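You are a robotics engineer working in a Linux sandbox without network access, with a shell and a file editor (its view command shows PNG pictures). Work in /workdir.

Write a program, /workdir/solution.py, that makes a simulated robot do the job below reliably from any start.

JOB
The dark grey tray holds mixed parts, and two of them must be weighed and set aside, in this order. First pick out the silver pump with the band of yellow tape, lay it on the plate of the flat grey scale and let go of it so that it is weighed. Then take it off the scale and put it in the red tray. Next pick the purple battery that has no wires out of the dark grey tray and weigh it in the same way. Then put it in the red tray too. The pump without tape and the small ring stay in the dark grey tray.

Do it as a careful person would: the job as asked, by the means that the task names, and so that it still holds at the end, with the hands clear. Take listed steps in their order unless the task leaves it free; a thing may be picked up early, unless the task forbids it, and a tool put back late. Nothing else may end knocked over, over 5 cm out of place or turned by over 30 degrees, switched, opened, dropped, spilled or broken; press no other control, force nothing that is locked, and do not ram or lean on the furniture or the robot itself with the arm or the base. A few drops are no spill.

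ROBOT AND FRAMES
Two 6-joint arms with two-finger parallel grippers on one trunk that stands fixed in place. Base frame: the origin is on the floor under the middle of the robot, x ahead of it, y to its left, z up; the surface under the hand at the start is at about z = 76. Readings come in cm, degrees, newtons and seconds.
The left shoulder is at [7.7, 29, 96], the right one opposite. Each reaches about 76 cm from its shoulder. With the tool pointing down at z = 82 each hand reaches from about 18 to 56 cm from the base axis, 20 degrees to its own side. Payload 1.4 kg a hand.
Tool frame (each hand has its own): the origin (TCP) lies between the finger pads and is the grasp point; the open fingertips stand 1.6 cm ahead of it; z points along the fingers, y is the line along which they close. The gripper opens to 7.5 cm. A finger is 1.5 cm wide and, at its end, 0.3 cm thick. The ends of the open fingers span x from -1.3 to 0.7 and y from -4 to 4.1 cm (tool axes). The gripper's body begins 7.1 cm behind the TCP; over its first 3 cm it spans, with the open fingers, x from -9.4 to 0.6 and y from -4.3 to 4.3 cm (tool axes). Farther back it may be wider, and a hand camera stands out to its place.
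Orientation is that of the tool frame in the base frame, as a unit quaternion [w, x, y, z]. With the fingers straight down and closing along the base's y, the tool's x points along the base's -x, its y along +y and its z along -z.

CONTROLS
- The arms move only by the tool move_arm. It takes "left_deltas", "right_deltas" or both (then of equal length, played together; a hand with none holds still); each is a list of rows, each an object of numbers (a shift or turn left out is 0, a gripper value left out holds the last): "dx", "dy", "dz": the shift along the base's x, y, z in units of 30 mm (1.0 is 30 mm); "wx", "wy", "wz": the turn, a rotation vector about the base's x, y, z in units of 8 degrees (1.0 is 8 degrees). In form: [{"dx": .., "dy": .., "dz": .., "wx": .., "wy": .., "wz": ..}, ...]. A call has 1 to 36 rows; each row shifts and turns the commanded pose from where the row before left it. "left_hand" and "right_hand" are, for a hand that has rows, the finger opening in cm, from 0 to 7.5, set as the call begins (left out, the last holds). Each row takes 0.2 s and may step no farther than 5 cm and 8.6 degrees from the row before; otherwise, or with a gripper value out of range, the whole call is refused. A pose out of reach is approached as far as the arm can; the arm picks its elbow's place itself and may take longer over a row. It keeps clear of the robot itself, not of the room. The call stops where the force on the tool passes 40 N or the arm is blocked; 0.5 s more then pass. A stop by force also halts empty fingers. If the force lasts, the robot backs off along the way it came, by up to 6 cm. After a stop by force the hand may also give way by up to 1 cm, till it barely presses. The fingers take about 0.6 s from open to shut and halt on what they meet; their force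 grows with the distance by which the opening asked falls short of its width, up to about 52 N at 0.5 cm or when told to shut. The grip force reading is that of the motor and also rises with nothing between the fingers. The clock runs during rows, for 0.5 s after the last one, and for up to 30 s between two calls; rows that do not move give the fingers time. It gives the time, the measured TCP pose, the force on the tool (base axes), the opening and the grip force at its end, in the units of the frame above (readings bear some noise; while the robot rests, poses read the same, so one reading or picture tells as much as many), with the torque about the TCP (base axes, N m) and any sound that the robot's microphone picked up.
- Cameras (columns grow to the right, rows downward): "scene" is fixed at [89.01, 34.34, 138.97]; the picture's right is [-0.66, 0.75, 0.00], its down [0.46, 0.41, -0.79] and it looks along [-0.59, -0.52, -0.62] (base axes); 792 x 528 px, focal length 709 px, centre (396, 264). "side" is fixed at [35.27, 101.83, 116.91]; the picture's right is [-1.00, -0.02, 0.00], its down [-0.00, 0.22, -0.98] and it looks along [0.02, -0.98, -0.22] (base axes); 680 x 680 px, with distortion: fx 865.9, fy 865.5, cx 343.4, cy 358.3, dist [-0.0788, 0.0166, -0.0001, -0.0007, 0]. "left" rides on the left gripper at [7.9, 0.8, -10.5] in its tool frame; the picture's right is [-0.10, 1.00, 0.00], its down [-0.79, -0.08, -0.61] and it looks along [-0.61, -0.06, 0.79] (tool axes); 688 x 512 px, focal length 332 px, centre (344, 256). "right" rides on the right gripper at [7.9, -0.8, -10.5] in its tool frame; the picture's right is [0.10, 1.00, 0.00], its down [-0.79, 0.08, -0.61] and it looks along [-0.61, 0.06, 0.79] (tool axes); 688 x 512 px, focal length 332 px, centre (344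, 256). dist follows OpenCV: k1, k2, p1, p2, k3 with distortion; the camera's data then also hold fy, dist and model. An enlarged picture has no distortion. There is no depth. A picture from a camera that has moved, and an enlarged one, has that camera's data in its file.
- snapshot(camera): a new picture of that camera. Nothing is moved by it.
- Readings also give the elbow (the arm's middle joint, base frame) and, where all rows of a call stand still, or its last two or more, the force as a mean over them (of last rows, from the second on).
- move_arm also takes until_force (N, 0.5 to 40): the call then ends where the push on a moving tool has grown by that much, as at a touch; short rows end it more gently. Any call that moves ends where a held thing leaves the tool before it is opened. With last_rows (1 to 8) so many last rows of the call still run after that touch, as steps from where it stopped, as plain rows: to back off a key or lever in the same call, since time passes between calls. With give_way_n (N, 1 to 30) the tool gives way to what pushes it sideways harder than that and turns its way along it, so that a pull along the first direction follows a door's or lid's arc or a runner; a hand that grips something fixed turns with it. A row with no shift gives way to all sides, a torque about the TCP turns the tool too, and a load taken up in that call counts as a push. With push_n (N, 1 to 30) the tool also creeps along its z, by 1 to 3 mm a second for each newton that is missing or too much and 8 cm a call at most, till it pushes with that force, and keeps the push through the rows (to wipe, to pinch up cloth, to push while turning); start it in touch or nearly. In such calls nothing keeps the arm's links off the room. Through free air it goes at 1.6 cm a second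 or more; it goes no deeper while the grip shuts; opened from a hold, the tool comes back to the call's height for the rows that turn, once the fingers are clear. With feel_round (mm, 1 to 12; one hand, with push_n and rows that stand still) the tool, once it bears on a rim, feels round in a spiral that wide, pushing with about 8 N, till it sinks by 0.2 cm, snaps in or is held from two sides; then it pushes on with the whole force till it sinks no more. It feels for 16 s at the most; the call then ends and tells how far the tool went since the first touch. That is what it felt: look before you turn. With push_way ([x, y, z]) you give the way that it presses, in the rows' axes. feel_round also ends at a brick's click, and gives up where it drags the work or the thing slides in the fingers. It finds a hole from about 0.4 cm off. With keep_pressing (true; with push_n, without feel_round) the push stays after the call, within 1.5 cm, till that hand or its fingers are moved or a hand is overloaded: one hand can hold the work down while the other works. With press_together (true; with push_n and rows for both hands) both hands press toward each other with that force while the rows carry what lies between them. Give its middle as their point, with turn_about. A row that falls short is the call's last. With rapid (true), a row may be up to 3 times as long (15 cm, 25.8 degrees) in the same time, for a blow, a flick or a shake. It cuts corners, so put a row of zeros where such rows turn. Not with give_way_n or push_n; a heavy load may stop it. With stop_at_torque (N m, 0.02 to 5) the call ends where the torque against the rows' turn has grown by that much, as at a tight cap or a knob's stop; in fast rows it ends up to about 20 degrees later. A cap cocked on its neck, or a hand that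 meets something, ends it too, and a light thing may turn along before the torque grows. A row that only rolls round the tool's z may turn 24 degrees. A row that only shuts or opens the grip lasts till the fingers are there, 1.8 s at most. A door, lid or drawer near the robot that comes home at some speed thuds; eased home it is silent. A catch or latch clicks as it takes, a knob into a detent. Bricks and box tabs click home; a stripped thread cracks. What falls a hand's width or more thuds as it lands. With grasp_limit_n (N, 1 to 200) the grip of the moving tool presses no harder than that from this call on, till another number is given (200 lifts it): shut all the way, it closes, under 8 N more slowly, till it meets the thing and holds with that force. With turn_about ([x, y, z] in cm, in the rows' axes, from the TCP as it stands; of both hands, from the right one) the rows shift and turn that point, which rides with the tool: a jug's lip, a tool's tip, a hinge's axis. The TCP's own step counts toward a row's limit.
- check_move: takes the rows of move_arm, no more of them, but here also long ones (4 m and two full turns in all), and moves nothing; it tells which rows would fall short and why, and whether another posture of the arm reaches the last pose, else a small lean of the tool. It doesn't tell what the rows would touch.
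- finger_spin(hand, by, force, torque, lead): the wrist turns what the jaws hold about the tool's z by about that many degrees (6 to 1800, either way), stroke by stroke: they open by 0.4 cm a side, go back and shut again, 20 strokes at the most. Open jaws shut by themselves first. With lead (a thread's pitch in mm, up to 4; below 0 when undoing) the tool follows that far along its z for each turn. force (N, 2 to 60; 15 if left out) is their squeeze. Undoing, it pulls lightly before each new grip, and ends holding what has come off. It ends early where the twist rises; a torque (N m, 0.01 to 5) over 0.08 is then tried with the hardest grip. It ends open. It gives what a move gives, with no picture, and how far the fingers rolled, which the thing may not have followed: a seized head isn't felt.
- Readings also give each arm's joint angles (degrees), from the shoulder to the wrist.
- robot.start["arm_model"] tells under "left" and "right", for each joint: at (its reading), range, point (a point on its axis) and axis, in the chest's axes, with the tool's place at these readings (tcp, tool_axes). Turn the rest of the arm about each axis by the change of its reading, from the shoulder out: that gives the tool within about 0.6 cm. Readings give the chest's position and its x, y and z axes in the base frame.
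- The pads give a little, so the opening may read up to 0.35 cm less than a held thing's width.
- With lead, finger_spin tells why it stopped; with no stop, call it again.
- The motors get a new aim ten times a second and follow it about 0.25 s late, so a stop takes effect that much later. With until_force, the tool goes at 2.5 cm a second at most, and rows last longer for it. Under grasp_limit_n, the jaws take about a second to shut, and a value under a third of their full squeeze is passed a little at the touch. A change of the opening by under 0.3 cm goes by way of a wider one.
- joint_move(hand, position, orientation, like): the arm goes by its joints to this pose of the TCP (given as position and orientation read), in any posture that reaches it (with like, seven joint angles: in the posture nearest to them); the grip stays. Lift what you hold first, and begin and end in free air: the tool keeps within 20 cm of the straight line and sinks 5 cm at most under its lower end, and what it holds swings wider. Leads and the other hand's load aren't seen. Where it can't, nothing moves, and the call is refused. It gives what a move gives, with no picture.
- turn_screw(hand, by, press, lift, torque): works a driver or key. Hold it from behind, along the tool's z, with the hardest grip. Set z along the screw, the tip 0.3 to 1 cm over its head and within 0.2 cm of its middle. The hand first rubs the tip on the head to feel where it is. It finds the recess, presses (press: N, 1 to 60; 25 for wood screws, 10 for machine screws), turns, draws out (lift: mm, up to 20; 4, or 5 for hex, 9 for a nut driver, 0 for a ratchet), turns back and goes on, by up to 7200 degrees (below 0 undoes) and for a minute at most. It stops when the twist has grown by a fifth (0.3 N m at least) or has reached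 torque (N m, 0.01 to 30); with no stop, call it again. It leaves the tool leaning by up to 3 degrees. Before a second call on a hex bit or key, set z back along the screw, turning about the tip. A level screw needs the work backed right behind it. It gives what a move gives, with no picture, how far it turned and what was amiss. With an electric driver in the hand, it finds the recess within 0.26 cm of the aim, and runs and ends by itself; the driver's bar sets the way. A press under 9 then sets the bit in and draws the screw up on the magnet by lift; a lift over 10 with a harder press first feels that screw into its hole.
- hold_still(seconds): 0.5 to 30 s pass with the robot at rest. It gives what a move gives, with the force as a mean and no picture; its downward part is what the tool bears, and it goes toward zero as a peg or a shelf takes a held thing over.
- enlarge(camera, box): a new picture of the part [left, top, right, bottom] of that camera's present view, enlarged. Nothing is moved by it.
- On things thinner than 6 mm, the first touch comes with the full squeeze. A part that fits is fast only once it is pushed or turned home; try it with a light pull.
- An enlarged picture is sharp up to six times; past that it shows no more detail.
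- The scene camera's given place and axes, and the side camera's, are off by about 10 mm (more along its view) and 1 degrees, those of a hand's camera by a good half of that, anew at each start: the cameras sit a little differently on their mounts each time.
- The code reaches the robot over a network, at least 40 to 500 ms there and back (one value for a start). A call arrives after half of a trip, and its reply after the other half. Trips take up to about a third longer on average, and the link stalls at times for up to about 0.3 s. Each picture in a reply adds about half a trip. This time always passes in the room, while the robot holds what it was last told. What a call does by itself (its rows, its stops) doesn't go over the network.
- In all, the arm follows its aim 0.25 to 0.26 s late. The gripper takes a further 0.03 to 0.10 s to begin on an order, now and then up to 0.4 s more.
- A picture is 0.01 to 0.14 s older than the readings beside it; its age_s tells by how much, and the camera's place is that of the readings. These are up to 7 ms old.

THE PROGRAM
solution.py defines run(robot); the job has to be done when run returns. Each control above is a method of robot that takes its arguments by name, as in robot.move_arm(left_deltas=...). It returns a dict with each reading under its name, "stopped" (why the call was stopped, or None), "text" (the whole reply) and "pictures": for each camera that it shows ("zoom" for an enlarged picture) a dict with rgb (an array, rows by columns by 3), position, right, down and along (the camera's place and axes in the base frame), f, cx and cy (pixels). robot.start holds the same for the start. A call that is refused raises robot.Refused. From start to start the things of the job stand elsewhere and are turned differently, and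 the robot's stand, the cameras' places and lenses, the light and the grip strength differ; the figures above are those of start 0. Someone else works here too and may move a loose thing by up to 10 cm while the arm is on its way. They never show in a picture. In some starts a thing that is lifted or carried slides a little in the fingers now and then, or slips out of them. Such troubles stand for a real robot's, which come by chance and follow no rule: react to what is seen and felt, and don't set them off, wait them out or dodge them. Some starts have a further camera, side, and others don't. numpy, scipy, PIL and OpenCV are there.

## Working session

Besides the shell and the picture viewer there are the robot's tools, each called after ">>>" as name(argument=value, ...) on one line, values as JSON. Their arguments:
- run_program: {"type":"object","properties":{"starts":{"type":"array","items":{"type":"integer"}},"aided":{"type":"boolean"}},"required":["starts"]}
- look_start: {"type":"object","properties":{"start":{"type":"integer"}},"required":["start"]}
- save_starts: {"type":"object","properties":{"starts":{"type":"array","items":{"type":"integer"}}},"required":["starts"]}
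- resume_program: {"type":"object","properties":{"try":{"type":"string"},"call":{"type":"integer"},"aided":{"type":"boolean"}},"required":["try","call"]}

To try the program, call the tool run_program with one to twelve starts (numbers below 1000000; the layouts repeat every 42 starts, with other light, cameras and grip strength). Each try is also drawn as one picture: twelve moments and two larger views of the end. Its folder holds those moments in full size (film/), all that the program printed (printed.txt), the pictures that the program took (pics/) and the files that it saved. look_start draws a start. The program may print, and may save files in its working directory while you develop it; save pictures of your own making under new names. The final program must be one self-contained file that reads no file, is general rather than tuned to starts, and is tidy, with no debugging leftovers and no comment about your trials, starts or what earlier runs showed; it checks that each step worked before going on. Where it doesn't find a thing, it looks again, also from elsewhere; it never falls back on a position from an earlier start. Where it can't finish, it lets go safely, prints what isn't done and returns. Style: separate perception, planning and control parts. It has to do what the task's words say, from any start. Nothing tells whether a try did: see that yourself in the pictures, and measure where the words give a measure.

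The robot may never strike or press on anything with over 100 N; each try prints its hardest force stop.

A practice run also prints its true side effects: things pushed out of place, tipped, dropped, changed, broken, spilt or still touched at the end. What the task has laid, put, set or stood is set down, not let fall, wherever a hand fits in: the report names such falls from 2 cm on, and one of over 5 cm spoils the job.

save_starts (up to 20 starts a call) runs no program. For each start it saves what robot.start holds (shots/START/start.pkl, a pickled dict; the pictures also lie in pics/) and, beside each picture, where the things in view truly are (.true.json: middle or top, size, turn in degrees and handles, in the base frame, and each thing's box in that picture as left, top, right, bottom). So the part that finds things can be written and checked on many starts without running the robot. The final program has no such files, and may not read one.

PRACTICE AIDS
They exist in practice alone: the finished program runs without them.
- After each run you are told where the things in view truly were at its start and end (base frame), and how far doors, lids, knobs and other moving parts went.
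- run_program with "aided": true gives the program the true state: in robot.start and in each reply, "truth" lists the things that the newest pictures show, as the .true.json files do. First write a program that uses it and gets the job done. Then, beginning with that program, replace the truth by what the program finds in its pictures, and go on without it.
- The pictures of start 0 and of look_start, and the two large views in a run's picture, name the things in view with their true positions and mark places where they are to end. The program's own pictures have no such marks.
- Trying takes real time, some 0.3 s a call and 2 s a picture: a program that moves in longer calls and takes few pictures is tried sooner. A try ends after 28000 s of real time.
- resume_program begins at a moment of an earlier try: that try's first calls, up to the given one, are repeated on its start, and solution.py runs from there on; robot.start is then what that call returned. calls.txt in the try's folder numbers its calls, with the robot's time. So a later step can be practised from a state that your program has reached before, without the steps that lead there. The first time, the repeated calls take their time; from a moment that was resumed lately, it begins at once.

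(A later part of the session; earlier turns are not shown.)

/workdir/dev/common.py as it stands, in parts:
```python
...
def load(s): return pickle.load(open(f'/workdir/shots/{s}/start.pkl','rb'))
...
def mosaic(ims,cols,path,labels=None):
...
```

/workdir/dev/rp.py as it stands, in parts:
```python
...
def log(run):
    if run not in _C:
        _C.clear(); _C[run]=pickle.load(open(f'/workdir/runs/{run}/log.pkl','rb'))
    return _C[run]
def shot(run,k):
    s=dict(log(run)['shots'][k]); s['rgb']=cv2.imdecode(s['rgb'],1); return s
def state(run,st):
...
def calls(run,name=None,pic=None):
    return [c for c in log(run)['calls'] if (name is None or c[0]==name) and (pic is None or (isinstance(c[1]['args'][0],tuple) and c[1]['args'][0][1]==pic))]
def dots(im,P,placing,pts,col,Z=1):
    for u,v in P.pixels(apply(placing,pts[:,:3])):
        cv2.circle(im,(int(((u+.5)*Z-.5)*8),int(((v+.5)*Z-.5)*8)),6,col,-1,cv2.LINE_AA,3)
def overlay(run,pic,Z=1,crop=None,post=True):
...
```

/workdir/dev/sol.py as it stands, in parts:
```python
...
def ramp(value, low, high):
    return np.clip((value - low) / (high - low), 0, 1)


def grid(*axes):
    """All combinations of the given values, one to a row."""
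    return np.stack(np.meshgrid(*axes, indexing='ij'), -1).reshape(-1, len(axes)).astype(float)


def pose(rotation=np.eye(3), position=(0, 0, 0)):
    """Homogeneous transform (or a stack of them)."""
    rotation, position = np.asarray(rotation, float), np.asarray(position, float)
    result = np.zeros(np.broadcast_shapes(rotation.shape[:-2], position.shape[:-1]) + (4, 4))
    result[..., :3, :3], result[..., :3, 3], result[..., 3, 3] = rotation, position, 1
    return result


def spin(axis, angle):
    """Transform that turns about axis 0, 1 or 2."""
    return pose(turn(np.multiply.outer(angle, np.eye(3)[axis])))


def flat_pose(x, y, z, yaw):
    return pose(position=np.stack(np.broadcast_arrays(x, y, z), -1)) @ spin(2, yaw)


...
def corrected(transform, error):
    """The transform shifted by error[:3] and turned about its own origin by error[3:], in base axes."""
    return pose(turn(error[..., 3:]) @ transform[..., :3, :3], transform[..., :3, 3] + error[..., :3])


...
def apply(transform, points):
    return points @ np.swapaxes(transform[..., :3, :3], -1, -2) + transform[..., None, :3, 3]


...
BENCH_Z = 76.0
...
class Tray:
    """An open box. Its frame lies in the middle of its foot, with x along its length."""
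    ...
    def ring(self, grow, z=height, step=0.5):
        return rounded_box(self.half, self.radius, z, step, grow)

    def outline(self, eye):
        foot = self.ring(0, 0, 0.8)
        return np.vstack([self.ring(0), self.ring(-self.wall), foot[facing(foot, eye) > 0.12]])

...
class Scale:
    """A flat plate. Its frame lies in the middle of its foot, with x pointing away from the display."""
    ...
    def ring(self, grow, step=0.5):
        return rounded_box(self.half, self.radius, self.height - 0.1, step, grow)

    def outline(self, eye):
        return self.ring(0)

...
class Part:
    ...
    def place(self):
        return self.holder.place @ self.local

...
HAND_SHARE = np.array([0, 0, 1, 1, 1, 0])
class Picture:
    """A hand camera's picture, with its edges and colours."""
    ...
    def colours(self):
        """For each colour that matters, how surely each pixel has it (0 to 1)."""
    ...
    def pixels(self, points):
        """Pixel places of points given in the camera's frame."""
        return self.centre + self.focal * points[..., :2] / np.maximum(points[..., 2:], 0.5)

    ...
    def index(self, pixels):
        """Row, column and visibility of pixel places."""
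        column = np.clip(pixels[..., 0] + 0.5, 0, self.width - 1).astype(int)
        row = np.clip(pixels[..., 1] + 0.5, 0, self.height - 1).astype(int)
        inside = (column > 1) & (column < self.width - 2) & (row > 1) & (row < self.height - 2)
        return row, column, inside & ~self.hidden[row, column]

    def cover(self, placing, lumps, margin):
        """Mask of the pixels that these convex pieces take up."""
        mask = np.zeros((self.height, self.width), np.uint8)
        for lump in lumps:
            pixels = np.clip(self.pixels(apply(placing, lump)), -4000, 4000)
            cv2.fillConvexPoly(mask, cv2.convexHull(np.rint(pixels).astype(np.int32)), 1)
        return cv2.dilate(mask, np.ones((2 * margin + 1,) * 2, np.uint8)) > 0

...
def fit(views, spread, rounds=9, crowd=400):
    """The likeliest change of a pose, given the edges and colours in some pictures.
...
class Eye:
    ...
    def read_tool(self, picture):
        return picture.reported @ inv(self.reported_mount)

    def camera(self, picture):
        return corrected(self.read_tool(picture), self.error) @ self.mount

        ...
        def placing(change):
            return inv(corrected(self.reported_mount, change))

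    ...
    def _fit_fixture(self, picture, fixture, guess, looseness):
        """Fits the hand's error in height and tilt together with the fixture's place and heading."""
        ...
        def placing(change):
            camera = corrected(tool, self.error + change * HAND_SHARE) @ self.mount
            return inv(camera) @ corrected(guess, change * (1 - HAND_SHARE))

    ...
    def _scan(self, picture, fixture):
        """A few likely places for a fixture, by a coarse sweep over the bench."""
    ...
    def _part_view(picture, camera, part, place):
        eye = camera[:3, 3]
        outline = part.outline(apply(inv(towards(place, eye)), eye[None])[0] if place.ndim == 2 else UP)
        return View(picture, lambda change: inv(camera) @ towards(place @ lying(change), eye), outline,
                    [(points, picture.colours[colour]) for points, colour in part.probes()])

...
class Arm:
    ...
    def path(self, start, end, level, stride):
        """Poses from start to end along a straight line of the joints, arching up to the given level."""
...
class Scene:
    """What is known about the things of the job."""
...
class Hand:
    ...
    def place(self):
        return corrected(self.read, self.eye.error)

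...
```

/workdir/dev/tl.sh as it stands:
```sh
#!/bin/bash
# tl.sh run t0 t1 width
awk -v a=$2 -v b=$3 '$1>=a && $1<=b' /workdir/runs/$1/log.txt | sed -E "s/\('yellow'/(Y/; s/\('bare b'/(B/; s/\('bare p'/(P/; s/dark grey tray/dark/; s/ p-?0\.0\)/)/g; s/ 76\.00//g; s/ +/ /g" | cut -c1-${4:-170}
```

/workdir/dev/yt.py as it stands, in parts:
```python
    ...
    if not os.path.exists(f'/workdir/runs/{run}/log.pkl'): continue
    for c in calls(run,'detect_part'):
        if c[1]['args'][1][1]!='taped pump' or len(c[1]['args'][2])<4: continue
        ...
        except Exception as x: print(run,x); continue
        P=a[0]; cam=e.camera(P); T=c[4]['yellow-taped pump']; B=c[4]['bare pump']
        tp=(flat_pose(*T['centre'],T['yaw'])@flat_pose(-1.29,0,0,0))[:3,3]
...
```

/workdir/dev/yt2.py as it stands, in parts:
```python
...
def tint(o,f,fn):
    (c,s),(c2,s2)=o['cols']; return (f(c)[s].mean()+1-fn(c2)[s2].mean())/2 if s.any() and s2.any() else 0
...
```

View /tmp/a.png

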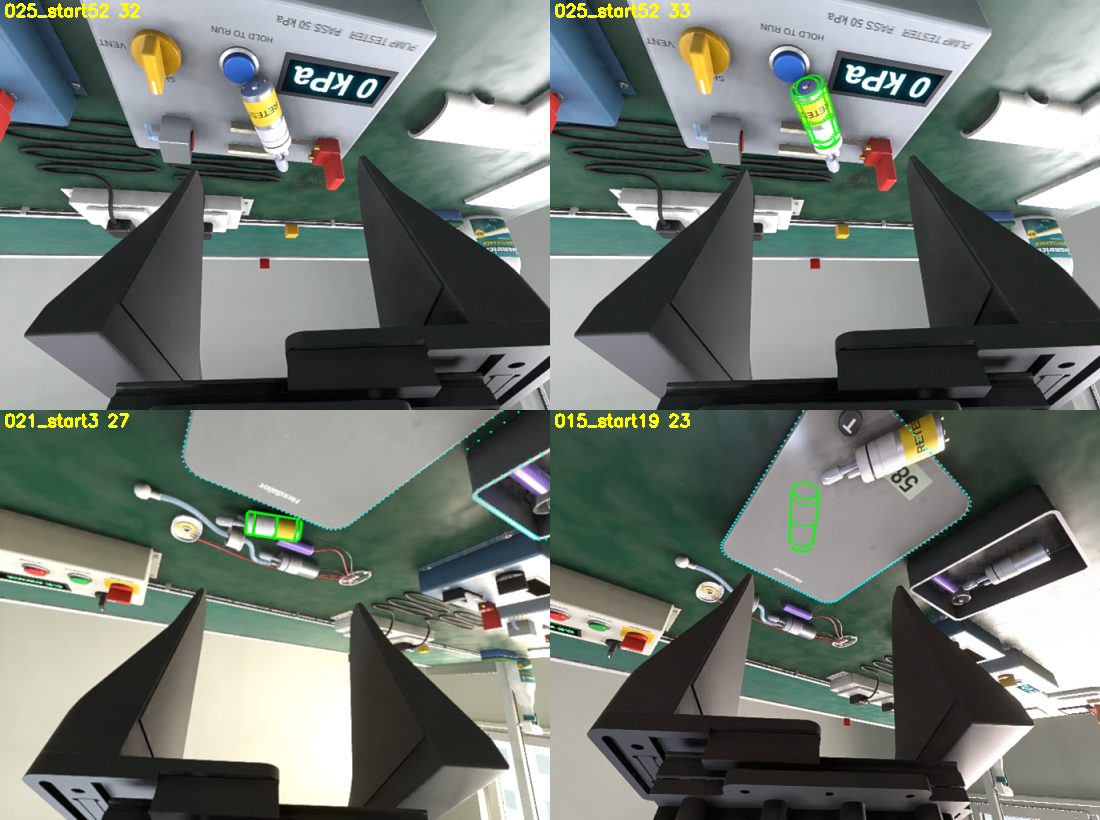

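```bash
cd /workdir/dev; grep -n "DROP\|SETBACK\|WATCH\|PLAN grasp\|> deliver" ../runs/025_start52/log.txt | sed -E "s/\('yellow'/(Y/; s/\('bare b'/(B/; s/\('bare p'/(P/" | cut -c1-150 | head -40; cat ../runs/025_start52/printed.txt | head -20
```

```text
34:  37.8 > deliver taped pump scale
35:  37.8    WATCH None (Y, [45.0, 4.5, 77.5], -4.0) (B, [50.4, 6.9, 77.0], -89.0) (P, [44.4, 9.6, 77.5], 0.0)
44:  41.5 PLAN grasp taped pump -> scale ('left', '[-0.59 0.11 1.27 yaw0.0 roll-5.0 pitch25.0]', 'open 3.54', array([ 33.46,  36.82, 102.73,  16.28,  
76:  77.8    WATCH None (Y, [45.0, 4.5, 77.5], -4.0) (B, [50.4, 6.9, 77.0], -89.0) (P, [44.4, 9.6, 77.5], 0.0)
84:  83.4    WATCH None (Y, [45.2, 4.4, 78.1], -4.0) (B, [50.4, 6.9, 77.0], -89.0) (P, [44.4, 9.6, 77.5], 0.0)
89:  87.8    WATCH None (Y, [43.2, 4.7, 83.3], -4.0) (B, [50.4, 6.9, 77.0], -89.0) (P, [44.4, 9.6, 77.5], 0.0)
91:  87.8    WATCH None (Y, [43.2, 4.7, 83.3], -4.0) (B, [50.4, 6.9, 77.0], -89.0) (P, [44.4, 9.6, 77.5], 0.0)
111: 111.6    WATCH 1.036917724523704 (Y, [62.1, 49.8, 82.1], 28.0) (B, [50.4, 6.9, 77.0], -89.0) (P, [44.4, 9.6, 77.5], 0.0)
113: 114.3    WATCH None (Y, [62.0, 50.0, 81.9], 29.0) (B, [50.4, 6.9, 77.0], -89.0) (P, [44.4, 9.6, 77.5], 0.0)
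115: 116.6    WATCH None (Y, [62.0, 50.0, 81.9], 29.0) (B, [50.4, 6.9, 77.0], -89.0) (P, [44.4, 9.6, 77.5], 0.0)
120: 120.8    WATCH None (Y, [62.0, 50.0, 81.9], 29.0) (B, [50.4, 6.9, 77.0], -89.0) (P, [44.4, 9.6, 77.5], 0.0)
181: 179.6    WATCH None (Y, [62.0, 50.0, 81.9], 29.0) (B, [50.4, 6.9, 77.0], -89.0) (P, [44.4, 9.6, 77.5], 0.0)
191: 183.6 PLAN grasp taped pump -> scale ('left', '[-0.72 0.11 1.25 yaw0.0 roll-5.0 pitch30.0]', 'open 3.54', array([-19.28,  63.55,  54.88,  31.23, 
233: 224.3    WATCH None (Y, [62.0, 50.0, 81.9], 29.0) (B, [50.4, 6.9, 77.0], -89.0) (P, [44.4, 9.6, 77.5], 0.0)
243: 232.0    WATCH None (Y, [62.0, 50.0, 82.4], 29.0) (B, [50.4, 6.9, 77.0], -89.0) (P, [44.4, 9.6, 77.5], 0.0)
248: 235.8    WATCH None (Y, [62.4, 50.1, 86.5], 29.0) (B, [50.4, 6.9, 77.0], -89.0) (P, [44.4, 9.6, 77.5], 0.0)
250: 235.8    WATCH None (Y, [62.4, 50.1, 86.6], 29.0) (B, [50.4, 6.9, 77.0], -89.0) (P, [44.4, 9.6, 77.5], 0.0)
287: 283.5    WATCH 0.1923921743101431 (Y, [55.8, -6.8, 79.3], 1.0) (B, [50.4, 6.9, 77.0], -89.0) (P, [44.4, 9.6, 77.5], 0.0)
289: 285.8    WATCH None (Y, [55.7, -6.5, 79.0], 1.0) (B, [50.4, 6.9, 77.0], -89.0) (P, [44.4, 9.6, 77.5], 0.0)
291: 288.1    WATCH None (Y, [55.8, -8.4, 79.0], 1.0) (B, [50.4, 6.9, 77.0], -89.0) (P, [44.4, 9.6, 77.5], 0.0)
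296: 292.5    WATCH None (Y, [55.8, -8.4, 79.0], 1.0) (B, [50.4, 6.9, 77.0], -89.0) (P, [44.4, 9.6, 77.5], 0.0)
307: 306.8 > deliver taped pump red tray
308: 306.8    WATCH None (Y, [55.8, -8.4, 79.0], 1.0) (B, [50.4, 6.9, 77.0], -89.0) (P, [44.4, 9.6, 77.5], 0.0)
317: 309.0 PLAN grasp taped pump -> red tray ('right', '[-0.41 0.00 1.14 yaw-0.0 roll0.0 pitch20.0]', 'open 3.90', array([25.04, 57.62, 59.53, 44.41, 
348: 340.9    WATCH None (Y, [55.8, -8.4, 79.0], 1.0) (B, [50.4, 6.9, 77.0], -89.0) (P, [44.4, 9.6, 77.5], 0.0)
357: 347.5    WATCH None (Y, [55.9, -8.3, 80.0], 1.0) (B, [50.4, 6.9, 77.0], -89.0) (P, [44.4, 9.6, 77.5], 0.0)
362: 350.9    WATCH None (Y, [55.7, -8.4, 83.8], 1.0) (B, [50.4, 6.9, 77.0], -89.0) (P, [44.4, 9.6, 77.5], 0.0)
364: 350.9    WATCH None (Y, [55.7, -8.4, 83.8], 1.0) (B, [50.4, 6.9, 77.0], -89.0) (P, [44.4, 9.6, 77.5], 0.0)
366: 350.9 DROP ('taped pump', 'red tray', 'target', 0, 7.1, 0) 0.31377103834063813
374: 363.3    WATCH None (Y, [35.3, -42.5, 77.2], -32.0) (B, [50.4, 6.9, 77.0], -89.0) (P, [44.4, 9.6, 77.5], 0.0)
377: 365.2 SETBACK test drop
379: 368.0    WATCH None (Y, [35.3, -42.5, 77.2], -32.0) (B, [50.4, 6.9, 77.0], -89.0) (P, [44.4, 9.6, 77.5], 0.0)
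382: 369.5    WATCH None (Y, [35.3, -42.5, 77.2], -32.0) (B, [50.4, 6.9, 77.0], -89.0) (P, [44.4, 9.6, 77.5], 0.0)
392: 371.7 PLAN grasp taped pump -> red tray ('right', '[0.00 0.00 2.10 yaw-90.0 roll0.0 pitch-0.0]', 'open 7.58', array([-31.29,  21.31, 125.62,  33.
421: 406.2    WATCH None (Y, [35.5, -42.2, 77.2], -33.0) (B, [50.4, 6.9, 77.0], -89.0) (P, [44.4, 9.6, 77.5], 0.0)
427: 409.7    WATCH None (Y, [35.8, -42.5, 77.8], -33.0) (B, [50.4, 6.9, 77.0], -89.0) (P, [44.4, 9.6, 77.5], 0.0)
432: 414.3    WATCH None (Y, [34.7, -43.8, 84.0], -33.0) (B, [50.4, 6.9, 77.0], -89.0) (P, [44.4, 9.6, 77.5], 0.0)
434: 414.3    WATCH None (Y, [34.8, -43.8, 84.0], -33.0) (B, [50.4, 6.9, 77.0], -89.0) (P, [44.4, 9.6, 77.5], 0.0)
457: 435.3    WATCH -0.39510078268624227 (Y, [39.1, -33.6, 77.5], -17.0) (B, [50.4, 6.9, 77.0], -89.0) (P, [44.4, 9.6, 77.5], 0.0)
459: 437.6    WATCH None (Y, [39.1, -33.6, 77.5], -17.0) (B, [50.4, 6.9, 77.0], -89.0) (P, [44.4, 9.6, 77.5], 0.0)
Trying anew with the taped pump: test drop
Trying anew with the bare battery: it is not where it was
Trying anew with the bare battery: test drop
```

```bash
cd /workdir/dev; ./tl.sh 025_start52 0 38 200; ./tl.sh 025_start52 87.9 135 200 | grep -v "^[0-9. ]*#"
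```

```text
 0.0 > park
 1.3 #1 l 1 [27.01 41.22 97.96 yaw0.1 roll0.0 pitch-0.5] lag [ 0.01 0.22 -0.04 0. 0.46 0.11] w7.50 g0 F [3. 2. 1.]
 1.3 calibrate True ['92/0/100'] [-1.32 -0.23 1.21 0.33 -0.17 -0.11]
 1.3 detect pic0 dark False 67/73/86 78/67/82 62/65/100 2.4s
 1.3 detect pic0 scale True 86/87/65 75/83/83 65/81/95 (56.08 48.21 y92.2) TRUE (53.00 -10.00 y0.0) err [ 0. 0. -0.02 -1.69 1.52 0. ] 1.8s
 1.3 detect pic0 red tray False 0.0s
 1.3 detect pic2 dark False 52/66/75 69/49/72 70/55/75 2.1s
 1.3 detect pic2 red tray False 0.0s
 1.3 > park
 11.4 #3 r 9 [26.99 -40.97 98.14 yaw-0.1 roll-0.1 pitch-0.5] lag [-0.01 0.03 0.14 -0.11 0.46 -0.11] w7.49 g0 F [ 3. -1. 2.]
 11.4 calibrate True ['95/0/100'] [-0.1 0.53 0.7 -0.25 -0.42 0.38]
 11.4 detect pic1 dark True 98/85/81 41/90/85 29/64/80 (44.73 7.17 y0.7) TRUE (45.00 7.00 y0.0) err [ 0. 0. 0.27 -0.31 -0.61 0. ] 2.3s
 11.4 detect pic1 red tray True 100/100/100 100/100/100 67/64/89 (37.99 -35.18 y150.0) TRUE (37.70 -35.30 y-31.0) err [ 0. 0. 0.15 0.18 -0.66 0. ] 1.9s
 11.4 > find red tray
 11.4 > look_at [ 37.99 -35.18 76. ] 24.0 0
 18.6 #5 r 5 [37.19 -35.65 90.14 yaw-9.1 roll0.2 pitch-0.2] lag [-0.25 0.07 0.4 0.25 0.14 0.14] w7.49 g0 F [-4. -0. -2.]
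 18.6 detect pic4 red tray True 100/100/90 100/100/88 (37.72 -35.26 y150.0) TRUE (37.70 -35.30 y-31.0) err [ 0. 0. 0.03 0.15 -0.84 0. ] 1.4s
 18.6 > find scale
 18.6 > look_at [56.08 48.21 76. ] 30.0 0
 18.6 > park
 22.2 #7 r 5 [27.24 -40.95 97.96 yaw-0.2 roll0.0 pitch0.2] lag [ 0.24 0.05 -0.04 0.04 -0.15 -0.23] w7.49 g0 F [ 3. -1. 1.]
 24.5 #8 l 7 [47.63 45.91 94.56 yaw19.7 roll-0.1 pitch14.7] lag [-0.42 0.07 0.26 -0.2 0.22 -0.3 ] w7.50 g0 F [-10. -4. -3.]
 24.5 detect pic5 scale False 78/92/94 61/80/95 76/76/94 1.6s
 24.5 > look_at [56.08 48.21 76. ] 30.0 40
 28.0 #10 l 3 [49.30 43.28 94.51 yaw39.8 roll-0.3 pitch15.3] lag [-0.04 0.04 0.21 -0.06 -0.38 -0.21] w7.50 g0 F [-3. -0. -1.]
 28.0 detect pic6 scale False 77/80/95 62/80/87 57/64/93 1.7s
 28.0 > look_at [56.08 48.21 76. ] 30.0 -40
 32.1 #12 l 6 [47.67 48.64 94.52 yaw0.1 roll0.5 pitch15.2] lag [-0.05 -0.09 0.22 0.5 -0.16 0.08] w7.50 g0 F [-4. -2. -0.]
 32.1 detect pic7 scale True 82/92/84 61/72/90 51/64/95 (58.84 48.22 y92.2) TRUE (53.00 -10.00 y0.0) err [ 0. 0. -0.95 -0.84 0.53 0. ] 1.6s
 32.1 > find dark
 32.1 > look_at [44.73 7.17 76. ] 24.0 0
 37.8 #14 l 14 [42.73 8.58 90.55 yaw-30.8 roll-0.2 pitch6.2] lag [ 0.18 -0.23 0.5 -0.8 -0.89 -0.33] w7.50 g0 F [-2. 3. 0.]
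 37.8 detect pic8 dark True 99/95/87 51/91/71 40/79/85 (45.25 7.73 y1.6) TRUE (45.00 7.00 y0.0) err [ 0. 0. 0.11 -2.66 -1.81 0. ] 2.1s
 37.8 > deliver taped pump scale
 37.8 WATCH None (Y, [45.0, 4.5, 77.5], -4.0) (B, [50.4, 6.9, 77.0], -89.0) (P, [44.4, 9.6, 77.5], 0.0)
 37.8 > pick taped pump scale
 37.8 > locate taped pump
 37.8 > find dark 0
 37.8 > look_at [45.25 7.73 76. ] 24.0 0
 95.6 held_part pic15 80/94/100 80/94/100 (0.04 0.00 -0.01 y0.2 p0.3)
 95.6 track pic16 scale True 71/71/61 (62.42 47.70 y93.0) TRUE (53.00 -10.00 y0.0) err [ 0. 0. -0.64 -1.84 0.03 0. ] 0.6s
 95.6 > nudge [60.92 48.06 82.09 yaw32.9 roll-0.0 pitch25.3]
 99.9 held_part pic17 90/91/100 89/91/100 (-0.05 0.01 0.04 y-0.0 p-0.2)
 99.9 track pic18 scale True 56/75/48 71/81/46 (61.92 48.07 y89.4) TRUE (53.00 -10.00 y0.0) err [ 0. 0. -1.45 -1.79 -0.25 0. ] 1.1s
 99.9 > touch_down [60.49 48.54 80.06 yaw29.3 roll-0.0 pitch25.5]
 99.9 > nudge [60.49 48.54 80.46 yaw29.3 roll-0.0 pitch25.5]
 111.6 WATCH 1.036917724523704 (Y, [62.1, 49.8, 82.1], 28.0) (B, [50.4, 6.9, 77.0], -89.0) (P, [44.4, 9.6, 77.5], 0.0)
 114.3 WATCH None (Y, [62.0, 50.0, 81.9], 29.0) (B, [50.4, 6.9, 77.0], -89.0) (P, [44.4, 9.6, 77.5], 0.0)
 116.6 WATCH None (Y, [62.0, 50.0, 81.9], 29.0) (B, [50.4, 6.9, 77.0], -89.0) (P, [44.4, 9.6, 77.5], 0.0)
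 116.6 > nudge [60.79 48.55 83.34 yaw29.5 roll-0.3 pitch26.6] 0.5
 119.0 > nudge [60.82 48.58 86.50 yaw29.6 roll-0.5 pitch26.2]
 120.8 WATCH None (Y, [62.0, 50.0, 81.9], 29.0) (B, [50.4, 6.9, 77.0], -89.0) (P, [44.4, 9.6, 77.5], 0.0)
 120.8 > rests_on taped pump scale
 120.8 > locate taped pump
 120.8 > find scale 0
 120.8 > look_at [61.92 48.07 76. ] 30.0 0
 123.0 detect pic19 scale False 71/80/86 76/78/85 54/78/83 1.7s
 123.0 > look_at [61.92 48.07 76. ] 30.0 40
 126.6 detect pic20 scale False 80/76/85 62/78/72 77/70/89 1.7s
 126.6 > look_at [61.92 48.07 76. ] 30.0 -40
 130.1 detect pic21 scale False 76/76/96 80/74/96 62/81/66 1.7s
 130.1 > look_at [54.92 40.07] 37 0
 134.0 detect pic22 scale True 81/89/93 63/73/76 64/80/94 (57.41 47.55 y-88.1) TRUE (53.00 -10.00 y0.0) err [ 0. 0. -2.11 -1.07 -0.92 0. ] 1.7s
 134.0 > look_at [57.41 47.55 76. ] 30.0 0
```

```bash
cd /workdir/dev; cat common.py; ls ../shots | tr '\n' ' '; cat > fx.py <<'E'
from rp import *
import sys,glob,os,pickle
NM={'dark grey tray': 'pump tray', 'red tray': 'reject tray', 'scale': 'bench scale'}
out=[]
runs=sorted(os.path.basename(p) for p in glob.glob('/workdir/runs/02[1-5]_*')+glob.glob('/workdir/runs/01[457]_*'))
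runs=runs[int(sys.argv[1])::2]
for run in runs:
    if not os.path.exists(f'/workdir/runs/{run}/log.pkl'): continue
    seen=set(); cs=[]
    for c in calls(run):
        if c[0] not in('detect','track'): continue
        k=c[1]['args'][0][1]
        if k in seen: continue
        seen.add(k)
        if k<4 or (c[0]=='detect' and c[1]['args'][1][1]=='scale') or (c[0]=='track' and len(calls(run,'track',k))==3): cs.append(c)
    for c in cs[:16]:
        try: e,a=state(run,c[1])
        except Exception as x: continue
        P=a[0]; sc=Scene()
        for fx in ([sc.scale,sc.source] if P.k<4 or c[0]=='track' else [sc.scale]):
            T=c[4].get(NM[fx.name])
            for g in e._scan(P,fx):
                r=e._fit_fixture(P,fx,g,1.2)
                if r.support<.6: continue
                pl=corrected(g,r.change*(1-HAND_SHARE)); cam=corrected(e.read_tool(P),e.error+r.change*HAND_SHARE)@e.mount
                out.append(dict(run=run,k=P.k,name=fx.name,r=tuple(r),place=pl,placing=inv(cam)@pl,hidden=np.packbits(P.hidden),d=norm(pl[:2,3]-T['centre'][:2]) if T else 99,T=T))
    pickle.dump(out,open(f'/tmp/fx{sys.argv[1]}.pkl','wb'))
print('done',len(out))
E
(OMP_NUM_THREADS=1 nohup python3 fx.py 0 > /tmp/fx0.log 2>&1 & OMP_NUM_THREADS=1 nohup python3 fx.py 1 > /tmp/fx1.log 2>&1 &) ; sleep 560; cat /tmp/fx?.log; ls -la /tmp/fx?.pkl
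```

```text
import pickle, json, glob, os, numpy as np, cv2
def load(s): return pickle.load(open(f'/workdir/shots/{s}/start.pkl','rb'))
def truth(s):
    T={}
    for f in glob.glob(f'/workdir/shots/{s}/pics/*.true.json'):
        for t in json.load(open(f))['things']: T[t['name']]=t
    return T
def mosaic(ims,cols,path,labels=None):
    h=max(i.shape[0] for i in ims); w=max(i.shape[1] for i in ims)
    rows=(len(ims)+cols-1)//cols
    M=np.zeros((rows*h,cols*w,3),np.uint8)
    for k,i in enumerate(ims):
        i=np.ascontiguousarray(i).copy()
        if labels: cv2.putText(i,str(labels[k]),(4,16),0,0.55,(255,255,0),2)
        M[k//cols*h:k//cols*h+i.shape[0],k%cols*w:k%cols*w+i.shape[1]]=i
    cv2.imwrite(path,M[...,::-1])
def data(run): return pickle.load(open(f'/workdir/runs/{run}/data.pkl','rb'))
0 1 10 11 12 13 14 15 16 17 18 19 2 20 21 22 23 24 25 26 27 28 29 3 4 5 6 7 8 9 done 616
done 621
-rw-r--r-- 1 agent agent 27503207 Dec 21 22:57 /tmp/fx0.pkl
-rw-r--r-- 1 agent agent 27726242 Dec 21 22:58 /tmp/fx1.pkl
```

```bash
cd /workdir/dev; cat > fx2.py <<'E'
from rp import *
out=pickle.load(open('/tmp/fx0.pkl','rb'))+pickle.load(open('/tmp/fx1.pkl','rb'))
sc=Scale(); last=None
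for o in out:
    if last!=(o['run'],o['k']): P=Picture(shot(o['run'],o['k'])); P.hidden=np.unpackbits(o['hidden']).reshape(P.hidden.shape)>0; last=(o['run'],o['k'])
    del o['hidden']
    if o['name']=='scale':
        m=P.cover(o['placing'],[grid([-5,5],[-7,7],[1.8])],0)&~P.hidden
        ppc=P.focal/norm(o['placing'][:3,3])
        o['busy']=(P.edges&(P.contrast>3*P.faint))[m].mean()*ppc if m.any() else 9
        o['pale']=P.colours['pale'][m].mean() if m.any() else 0
        o['out']=float(P.tint(o['placing'],[(sc.ring(1.0,1)[:,:3],P.colours['green'])],unseen=.01))
    else:
        tr=Tray('a','grey')
        o['busy']=o['pale']=0; o['out']=float(P.tint(o['placing'],[(tr.ring(1.0,0,1)[:,:3],P.colours['green'])],unseen=.01))
pickle.dump(out,open('/tmp/fxf.pkl','wb'))
E
python3 fx2.py; cat > fx3.py <<'E'
from rp import *
out=pickle.load(open('/tmp/fxf.pkl','rb'))
for name in ('scale','dark grey tray'):
    S=[o for o in out if o['name']==name and o['r'][3]>.62 and o['r'][2]>.62]
    best={}
    for o in S:
        if o['d']<4: k=(o['run'],o['k']); best[k]=max(best.get(k,o),o,key=lambda x:x['r'][4])
    tr=list(best.values()); fa=[o for o in S if o['d']>8]
    print(name,len(tr),len(fa))
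    for lab,f in (('support',lambda o:o['r'][1]),('tint',lambda o:o['r'][2]),('busy',lambda o:o['busy']),('pale',lambda o:o['pale']),('out',lambda o:o['out'])):
        print('  true',lab,np.percentile([f(o) for o in tr],[0,2,5,10,50,90,98,100]))
    for o in sorted(fa,key=lambda o:-o['r'][1])[:16]: print('   F',o['run'],o['k'],np.array(o['r'][1:4]),'busy %.2f pale %.2f out %.2f'%(o['busy'],o['pale'],o['out']),o['place'][:2,3])
    for o in sorted(tr,key=lambda o:o['r'][1])[:10]: print('   T',o['run'],o['k'],np.array(o['r'][1:4]),'busy %.2f pale %.2f out %.2f d%.1f'%(o['busy'],o['pale'],o['out'],o['d']))
E
python3 fx3.py
```

```text
scale 267 114
  true support [0.68 0.9  0.94 0.96 0.99 1.   1.   1.  ]
  true tint [0.65 0.8  0.95 0.96 1.   1.   1.   1.  ]
  true busy [0.   0.   0.   0.   0.19 0.34 0.42 0.62]
  true pale [0.74 0.82 0.93 0.95 1.   1.   1.   1.  ]
  true out [0.33 0.6  0.7  0.78 0.89 0.97 1.   1.  ]
   F 022_start25 18 [0.95 0.68 0.95] busy 0.62 pale 0.62 out 0.19 [68.82 35.88]
   F 022_start25 22 [0.9  0.73 0.77] busy 0.77 pale 0.66 out 0.22 [69.45 29.4 ]
   F 022_start25 18 [0.89 0.76 0.74] busy 0.75 pale 0.64 out 0.18 [69.51 29.22]
   F 022_start10 0 [0.88 0.7  0.7 ] busy 0.70 pale 0.85 out 0.96 [59.63 45.03]
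   F 022_start10 0 [0.87 0.7  0.62] busy 0.74 pale 0.82 out 0.74 [59.24 47.36]
   F 022_start25 22 [0.87 0.68 1.  ] busy 0.64 pale 0.63 out 0.20 [68.78 35.7 ]
   F 022_start17 2 [0.86 0.82 0.63] busy 0.56 pale 0.69 out 0.33 [50.24  4.71]
   F 015_start2 1 [0.86 0.64 0.7 ] busy 0.79 pale 0.52 out 0.38 [60.84 38.28]
   F 025_start52 0 [0.86 0.88 0.65] busy 0.83 pale 0.88 out 0.78 [56.08 48.21]
   F 021_start23 0 [0.85 0.67 0.64] busy 0.55 pale 0.82 out 0.59 [62.1  49.84]
   F 022_start8 1 [0.85 0.64 0.63] busy 0.79 pale 0.62 out 0.54 [55.41 10.64]
   F 015_start2 2 [0.84 0.78 0.64] busy 0.79 pale 0.71 out 0.33 [45.65 13.32]
   F 022_start25 20 [0.84 0.71 0.72] busy 0.77 pale 0.62 out 0.17 [69.49 29.01]
   F 022_start17 6 [0.84 0.73 0.89] busy 0.88 pale 0.67 out 0.13 [64.69 27.62]
   F 021_start18 17 [0.84 0.65 0.75] busy 0.79 pale 0.66 out 0.22 [61.26 28.9 ]
   F 021_start18 21 [0.83 0.82 0.64] busy 0.77 pale 0.75 out 0.24 [63.08 31.04]
   T 015_start6 2 [0.68 1.   0.65] busy 0.15 pale 1.00 out 0.33 d3.4
   T 022_start4 0 [0.75 0.65 0.75] busy 0.62 pale 0.74 out 0.38 d3.4
   T 025_start42 3 [0.75 1.   0.62] busy 0.32 pale 1.00 out 0.75 d2.5
   T 022_start17 0 [0.75 0.83 0.77] busy 0.53 pale 0.85 out 0.39 d2.0
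   T 025_start45 26 [0.88 1.   0.66] busy 0.00 pale 1.00 out 0.72 d0.3
   T 015_start9 0 [0.89 1.   0.8 ] busy 0.00 pale 1.00 out 0.65 d2.5
   T 025_start64 51 [0.91 1.   0.85] busy 0.00 pale 1.00 out 0.95 d0.9
   T 015_start19 23 [0.92 1.   0.89] busy 0.06 pale 1.00 out 0.76 d0.4
   T 015_start19 24 [0.93 1.   0.83] busy 0.12 pale 1.00 out 0.85 d0.8
   T 025_start45 27 [0.93 1.   0.85] busy 0.00 pale 1.00 out 0.88 d0.3
dark grey tray 104 24
  true support [0.65 0.67 0.71 0.78 0.9  0.97 0.98 0.99]
  true tint [0.87 0.88 0.89 0.93 0.97 1.   1.   1.  ]
  true busy [0. 0. 0. 0. 0. 0. 0. 0.]
  true pale [0. 0. 0. 0. 0. 0. 0. 0.]
  true out [0.17 0.2  0.2  0.21 0.53 0.59 0.61 0.63]
   F 015_start2 2 [0.86 0.64 0.73] busy 0.00 pale 0.00 out 0.65 [52.79 34.73]
   F 022_start15 1 [0.84 0.77 0.91] busy 0.00 pale 0.00 out 0.29 [58.   27.85]
   F 015_start2 1 [0.82 0.71 0.86] busy 0.00 pale 0.00 out 0.38 [53.6  33.33]
   F 021_start3 25 [0.75 0.92 0.89] busy 0.00 pale 0.00 out 0.41 [67.3  29.79]
   F 025_start46 53 [0.74 0.78 0.68] busy 0.00 pale 0.00 out 0.40 [61.9  22.95]
   F 022_start10 1 [0.7  0.86 0.62] busy 0.00 pale 0.00 out 0.78 [ 63.21 -61.34]
   F 021_start11 1 [0.68 0.83 0.65] busy 0.00 pale 0.00 out 0.77 [ 68.16 -57.62]
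   F 015_start6 1 [0.67 0.98 0.65] busy 0.00 pale 0.00 out 0.67 [ 61.26 -45.99]
   F 025_start52 0 [0.67 0.88 0.86] busy 0.00 pale 0.00 out 0.41 [52.24 45.36]
   F 021_start23 0 [0.66 0.94 0.84] busy 0.00 pale 0.00 out 0.55 [58.9  46.86]
   F 014_start1 2 [0.66 1.   0.63] busy 0.00 pale 0.00 out 0.08 [53.41 -6.71]
   F 015_start11 1 [0.66 0.82 0.65] busy 0.00 pale 0.00 out 0.74 [ 67.67 -57.54]
   F 021_start18 2 [0.65 0.9  0.63] busy 0.00 pale 0.00 out 0.53 [57.47 42.49]
   F 025_start45 27 [0.63 1.   0.81] busy 0.00 pale 0.00 out 0.16 [59.96 -2.59]
   F 021_start22 1 [0.63 0.82 0.88] busy 0.00 pale 0.00 out 0.51 [57.23 29.55]
   F 025_start64 61 [0.62 1.   0.72] busy 0.00 pale 0.00 out 0.06 [50.6  -2.69]
   T 025_start42 2 [0.65 0.94 0.68] busy 0.00 pale 0.00 out 0.61 d2.0
   T 021_start20 0 [0.66 0.93 0.73] busy 0.00 pale 0.00 out 0.59 d2.0
   T 014_start5 2 [0.67 1.   0.7 ] busy 0.00 pale 0.00 out 0.57 d2.7
   T 022_start21 0 [0.69 0.94 0.87] busy 0.00 pale 0.00 out 0.57 d1.4
   T 025_start52 2 [0.7  0.88 0.75] busy 0.00 pale 0.00 out 0.59 d2.3
   T 014_start5 1 [0.71 0.99 0.7 ] busy 0.00 pale 0.00 out 0.59 d2.5
   T 015_start3 0 [0.71 1.   0.75] busy 0.00 pale 0.00 out 0.59 d2.9
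   T 021_start3 0 [0.72 1.   0.74] busy 0.00 pale 0.00 out 0.58 d3.1
   T 015_start9 1 [0.73 0.88 0.74] busy 0.00 pale 0.00 out 0.58 d3.2
   T 025_start46 2 [0.75 1.   0.68] busy 0.00 pale 0.00 out 0.54 d0.8
```

```bash
cd /workdir/dev; cat > fx4.py <<'E'
from rp import *
import glob,re
out=pickle.load(open('/tmp/fxf.pkl','rb'))
S=[o for o in out if o['name']=='scale' and o['r'][3]>.62 and o['r'][2]>.5]
best={}
for o in S:
    if o['d']<2: k=(o['run'],o['k']); best[k]=max(best.get(k,o),o,key=lambda x:x['r'][4])
tr=list(best.values()); fa=[o for o in S if o['d']>8]
f=lambda o:o['r'][1]+o['r'][2]-o['busy']
print('true',np.sort([f(o) for o in tr])[:14]); print('false',np.sort([f(o) for o in fa])[::-1][:10])
for o in sorted(tr,key=f)[:8]: print('   T',o['run'],o['k'],np.array(o['r'][1:4]),'busy %.2f pale %.2f out %.2f d%.1f'%(o['busy'],o['pale'],o['out'],o['d']))
for o in sorted(fa,key=f)[::-1][:6]: print('   F',o['run'],o['k'],np.array(o['r'][1:4]),'busy %.2f pale %.2f out %.2f d%.1f'%(o['busy'],o['pale'],o['out'],o['d']))
A={}
for p in sorted(glob.glob('/workdir/runs/02[1-5]_*/log.txt')+glob.glob('/workdir/runs/01[4-8]_*/log.txt')):
    for l in open(p):
        m=re.search(r'detect pic(\d+) (dark grey tray|red tray|scale) True ([\d/ ]+) \(([-\d.]+) ([-\d.]+) .*TRUE \(([-\d.]+) ([-\d.]+)',l)
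        if m and int(m[1])>=4 and np.hypot(float(m[4])-float(m[6]),float(m[5])-float(m[7]))<3:
            A.setdefault(m[2],[]).append(max([tuple(map(int,x.split('/'))) for x in m[3].split()],key=lambda t:t[0]+t[1]/3)+(p[14:26],m[1]))
for k,v in A.items():
    print(k,len(v),[ (x[:3]) for x in sorted(v)[:8]],'\n   ',[x[:3] for x in sorted(v,key=lambda t:t[1])[:8]])
E
python3 fx4.py
```

```text
true [0.39 1.32 1.32 1.41 1.49 1.49 1.5  1.51 1.51 1.52 1.53 1.55 1.56 1.57]
false [1.68 1.6  1.6  1.59 1.58 1.57 1.57 1.48 1.35 1.32]
   T 014_start1 2 [0.67 0.59 0.91] busy 0.86 pale 0.68 out 0.19 d1.4
   T 025_start42 18 [0.98 0.93 0.85] busy 0.60 pale 0.93 out 0.88 d0.1
   T 025_start42 20 [0.98 0.93 0.89] busy 0.58 pale 0.93 out 0.86 d0.1
   T 022_start21 22 [0.94 0.93 0.87] busy 0.46 pale 0.93 out 0.97 d0.3
   T 022_start26 20 [0.98 0.78 0.91] busy 0.27 pale 0.80 out 0.98 d0.1
   T 021_start1 24 [0.95 0.95 0.83] busy 0.41 pale 0.92 out 0.84 d0.3
   T 025_start46 26 [0.95 0.95 0.85] busy 0.40 pale 0.95 out 0.89 d0.3
   T 025_start46 28 [0.96 0.95 0.85] busy 0.39 pale 0.95 out 0.89 d0.3
   F 015_start14 45 [0.69 1.   0.62] busy 0.01 pale 1.00 out 0.05 d37.9
   F 022_start28 5 [0.67 1.   0.62] busy 0.07 pale 1.00 out 0.25 d40.7
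   F 025_start42 22 [0.66 0.99 0.64] busy 0.05 pale 1.00 out 0.25 d37.0
   F 025_start64 29 [0.62 1.   0.64] busy 0.03 pale 1.00 out 0.15 d37.3
   F 015_start19 23 [0.61 1.   0.62] busy 0.03 pale 1.00 out 0.08 d38.3
   F 025_start64 27 [0.61 1.   0.63] busy 0.03 pale 1.00 out 0.14 d36.6
red tray 156 [(81, 99, 92), (81, 100, 93), (85, 100, 94), (86, 100, 87), (86, 100, 97), (86, 100, 98), (87, 100, 88), (87, 100, 91)] 
    [(100, 82, 90), (98, 83, 96), (100, 83, 91), (100, 83, 91), (100, 83, 91), (100, 86, 94), (100, 86, 95), (100, 87, 93)]
scale 212 [(92, 96, 89), (93, 96, 93), (94, 95, 83), (94, 97, 83), (94, 98, 87), (94, 99, 75), (95, 88, 87), (95, 95, 87)] 
    [(98, 87, 90), (99, 88, 90), (99, 88, 91), (98, 88, 91), (95, 88, 87), (98, 93, 81), (99, 94, 86), (99, 95, 89)]
dark grey tray 141 [(81, 90, 93), (81, 95, 94), (83, 81, 97), (83, 91, 89), (84, 85, 85), (85, 90, 93), (86, 79, 93), (86, 81, 96)] 
    [(93, 62, 97), (92, 64, 94), (95, 65, 93), (89, 67, 92), (91, 69, 95), (92, 69, 95), (89, 70, 95), (92, 70, 95)]
```

```bash
cd /workdir/dev; cat > fx5.py <<'E'
from rp import *
import glob,re
out=pickle.load(open('/tmp/fxf.pkl','rb'))
fa=sorted([o for o in out if o['name']!='scale' and o['r'][3]>.62 and o['r'][2]>.55 and o['d']>8],key=lambda o:-o['r'][1])[:4]
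ims=[];lab=[]
for o in fa:
    s=shot(o['run'],o['k']); im=s['rgb'].copy(); P=Picture(s); dots(im,P,o['placing'],Tray('a','grey').outline(inv(o['placing'])[:3,3]),(0,255,255)); ims.append(im); lab.append('%s %d %s'%(o['run'],o['k'],np.array(o['r'][1:4])))
A=[]
for p in sorted(glob.glob('/workdir/runs/02[1-5]_*/log.txt')+glob.glob('/workdir/runs/01[4-8]_*/log.txt')):
    for l in open(p):
        m=re.search(r'detect pic(\d+) (dark grey tray) True (\d+)/(\d+)',l)
        if m and int(m[1])>=4: A.append((int(m[4]),p.split('/')[3],int(m[1])))
A.sort(); print(A[:12])
for t,r,k in (A[0],A[2]): ims.append(overlay(r,k)); lab.append('%s %d %d'%(r,k,t))
mosaic([cv2.resize(i,None,fx=.7,fy=.7,interpolation=cv2.INTER_AREA) for i in ims],3,'/tmp/a.png',lab)
E
python3 fx5.py
```

```text
[(62, '022_start27', 6), (64, '021_start3', 7), (67, '015_start3', 7), (69, '014_start1', 6), (69, '014_start16', 7), (69, '022_start8', 38), (70, '021_start1', 6), (70, '022_start4', 7), (70, '025_start51', 8), (71, '022_start21', 6), (76, '021_start18', 6), (76, '025_start46', 45)]
```

View /tmp/a.png

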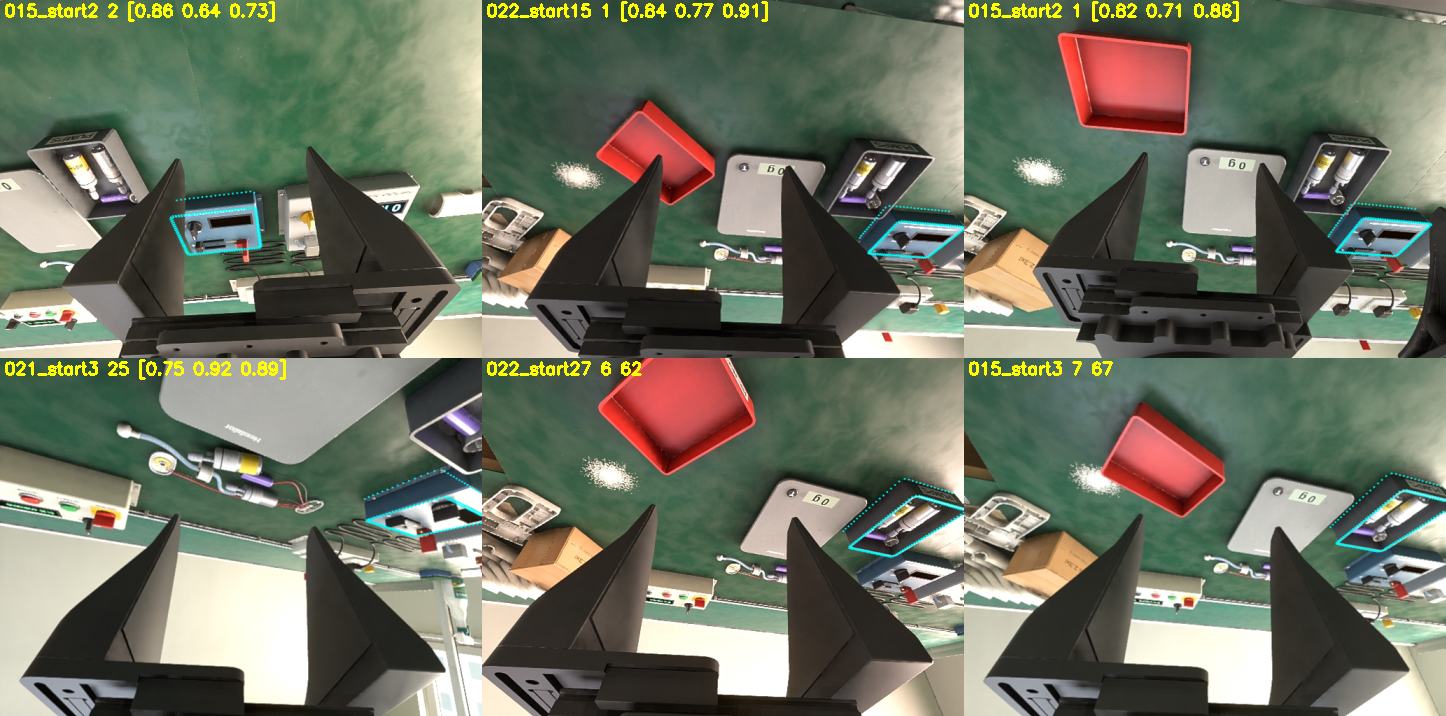

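```bash
cd /workdir/dev; cat > fx6.py <<'E'
from rp import *
import glob,os
NM={'dark grey tray': 'pump tray', 'red tray': 'reject tray', 'scale': 'bench scale'}
out=pickle.load(open('/tmp/fx0.pkl','rb'))+pickle.load(open('/tmp/fx1.pkl','rb'))
items=[(o['run'],o['k'],o['name'],o['placing'],o['hidden'],o['r'][1],False) for o in out if o['d']>8 and o['r'][1]>.7 and o['r'][3]>.62]
for run in sorted(os.path.basename(p) for p in glob.glob('/workdir/runs/02[1-5]_*')+glob.glob('/workdir/runs/01[457]_*')):
    if not os.path.exists(f'/workdir/runs/{run}/log.pkl'): continue
    for c in calls(run,'detect'):
        a0,a1=c[1]['args'][1],c[2]['args'][1]; T=c[4].get(NM[a1[1]])
        if a1[2] is None or a0[2] is a1[2] or (a0[2] is not None and np.allclose(a0[2],a1[2])) or not T or norm(a1[2][:2,3]-T['centre'][:2])>4: continue
        E=c[2]['eye']; s=log(run)['shots'][c[2]['args'][0][1]]
        rep=pose(np.column_stack([s['right'],s['down'],s['along']]),s['position'])
        cam=corrected(rep@inv(E['reported_mount']),E['error'])@E['mount']
        items.append((run,c[2]['args'][0][1],a1[1],inv(cam)@a1[2],c[2]['args'][0][2],1,True))
items.sort(key=lambda i:i[:2]); res=[]; last=None
for run,k,name,pl,hid,sup,true in items:
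    if last!=(run,k):
        P=Picture(shot(run,k)); last=(run,k)
        st=(P.edges&(P.contrast>3*P.faint)).astype(np.uint8); D=cv2.distanceTransform(1-st,cv2.DIST_L2,3)
    P.hidden=np.unpackbits(hid).reshape(P.hidden.shape)>0
    if name=='scale':
        pts=grid(np.linspace(-9,9,10),np.linspace(-6.5,6.5,8),[1.8])
        f=[float(P.tint(pl,[(pts,P.colours['pale']*ramp(D,lo,hi))],unseen=.01)) for lo,hi in ((-2,-1),(1,4),(2,6),(3,9),(4,12))]
    else:
        pts=grid(np.linspace(-6,6,5),np.linspace(-4.4,4.4,4),[4.]); r,g,b=cv2.split(P.smooth); tot=r+g+b+30
        f=[float(P.tint(pl,[(pts,m)],unseen=.01)) for m in (P.colours['grey' if name[0]=='d' else 'red'],P.colours['grey']*(1-ramp((b-r)/tot,.05,.1)))]
    res.append((run,k,name,sup,true,f))
pickle.dump(res,open('/tmp/fx6.pkl','wb'))
for name in NM:
    for true in (True,False):
        F=np.array([r[5] for r in res if r[2]==name and r[4]==true])
        if len(F): print(name,true,len(F)); print(np.sort(F,0)[[0,1,2,5,10] if true else [-1,-2,-3,-5]].T)
E
python3 fx6.py
```

```text
dark grey tray True 174
[[0.86 0.87 0.87 0.88 0.89]
 [0.4  0.47 0.48 0.51 0.71]]
dark grey tray False 5
[[0.92 0.78 0.77 0.64]
 [0.91 0.68 0.61 0.36]]
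red tray True 181
[[0.73 0.74 0.74 0.74 0.75]
 [0.   0.   0.   0.   0.  ]]
scale True 243
[[0.79 0.8  0.8  0.84 0.94]
 [0.71 0.71 0.73 0.76 0.81]
 [0.66 0.66 0.68 0.73 0.76]
 [0.6  0.6  0.64 0.67 0.69]
 [0.56 0.56 0.59 0.6  0.63]]
scale False 84
[[0.99 0.96 0.9  0.88]
 [0.73 0.66 0.65 0.61]
 [0.57 0.51 0.51 0.49]
 [0.45 0.38 0.38 0.37]
 [0.35 0.31 0.31 0.28]]
```

```bash
cd /workdir/dev; cat > yt3.py <<'E'
from rp import *
import glob,os
def Y(c,lo,hi):
    r,g,b=c.T; return ramp((np.minimum(r,g)-b)/(r+30),lo,hi)*((g>.62*r)&(r>.88*g))
def glare(c): return ramp(c[:,:2].min(1),235,250)
hard=lambda c:Y(c,.2,.36)
V={'old':hard,'soft':lambda c:Y(c,.06,.26),'soft2':lambda c:Y(c,.1,.3),'gl2':lambda c:np.maximum(hard(c),glare(c)*Y(c,.02,.15)),'gl3':lambda c:np.maximum(hard(c),glare(c)*(.25+.75*Y(c,.02,.15))),
 'mix':lambda c:np.maximum(Y(c,.1,.3),glare(c)*Y(c,.02,.15))}
R={'yellow-taped pump':[],'bare pump':[]}
for run in sorted(os.path.basename(p) for p in glob.glob('/workdir/runs/02[1-5]_*')+glob.glob('/workdir/runs/01[457]_*')):
    if not os.path.exists(f'/workdir/runs/{run}/log.pkl'): continue
    cs=[c for c in calls(run,'detect_part') if c[1]['args'][1][1]=='taped pump' and len(c[1]['args'][2])==4]
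    for c in cs[:1]+(cs[1:8] if run=='025_start45' else []):
        e,a=state(run,c[1]); P,part,H=a; cam=e.camera(P); tray=H[0]; TT=c[4]['pump tray']
        Ht=flat_pose(*TT['centre'][:2],BENCH_Z,TT['yaw']+90)
        if Ht[:3,0]@tray.place[:3,0]<0: Ht=Ht@spin(2,180)
        for n in R:
            T=c[4][n]; g=tray.place@inv(Ht)@flat_pose(*T['centre'],T['yaw'])@flat_pose(-1.29,0,0,0)
            v=e._part_view(P,cam,part,g); r=fit([v],[.35,.35,.03,4,.3],rounds=6,crowd=200); pl=v.placing(r.change)
            C=[P.smooth[P.index(P.pixels(apply(pl,p)))[:2]] for p,_ in v.probes]
            R[n].append([r.support]+[(f(C[0]).mean()+1-hard(C[1]).mean())/2 for f in V.values()])
print(list(V))
for n,x in R.items(): print(n,len(x)); print(np.sort(x,0)[[0,1,2,4,8] if n[0]=='y' else [-1,-2,-3,-5,-9]].T)
E
python3 yt3.py
```

```text
['old', 'soft', 'soft2', 'gl2', 'gl3', 'mix']
yellow-taped pump 45
[[0.55 0.56 0.61 0.61 0.64]
 [0.5  0.63 0.65 0.67 0.71]
 [0.5  0.7  0.71 0.74 0.77]
 [0.5  0.67 0.69 0.7  0.75]
 [0.5  0.63 0.68 0.76 0.78]
 [0.54 0.63 0.69 0.78 0.81]
 [0.5  0.67 0.71 0.76 0.81]]
bare pump 45
[[0.76 0.75 0.73 0.72 0.71]
 [0.55 0.55 0.55 0.54 0.53]
 [0.61 0.61 0.61 0.59 0.58]
 [0.59 0.59 0.59 0.57 0.57]
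 [0.55 0.55 0.55 0.54 0.53]
 [0.56 0.55 0.55 0.55 0.54]
 [0.59 0.59 0.59 0.57 0.57]]
```

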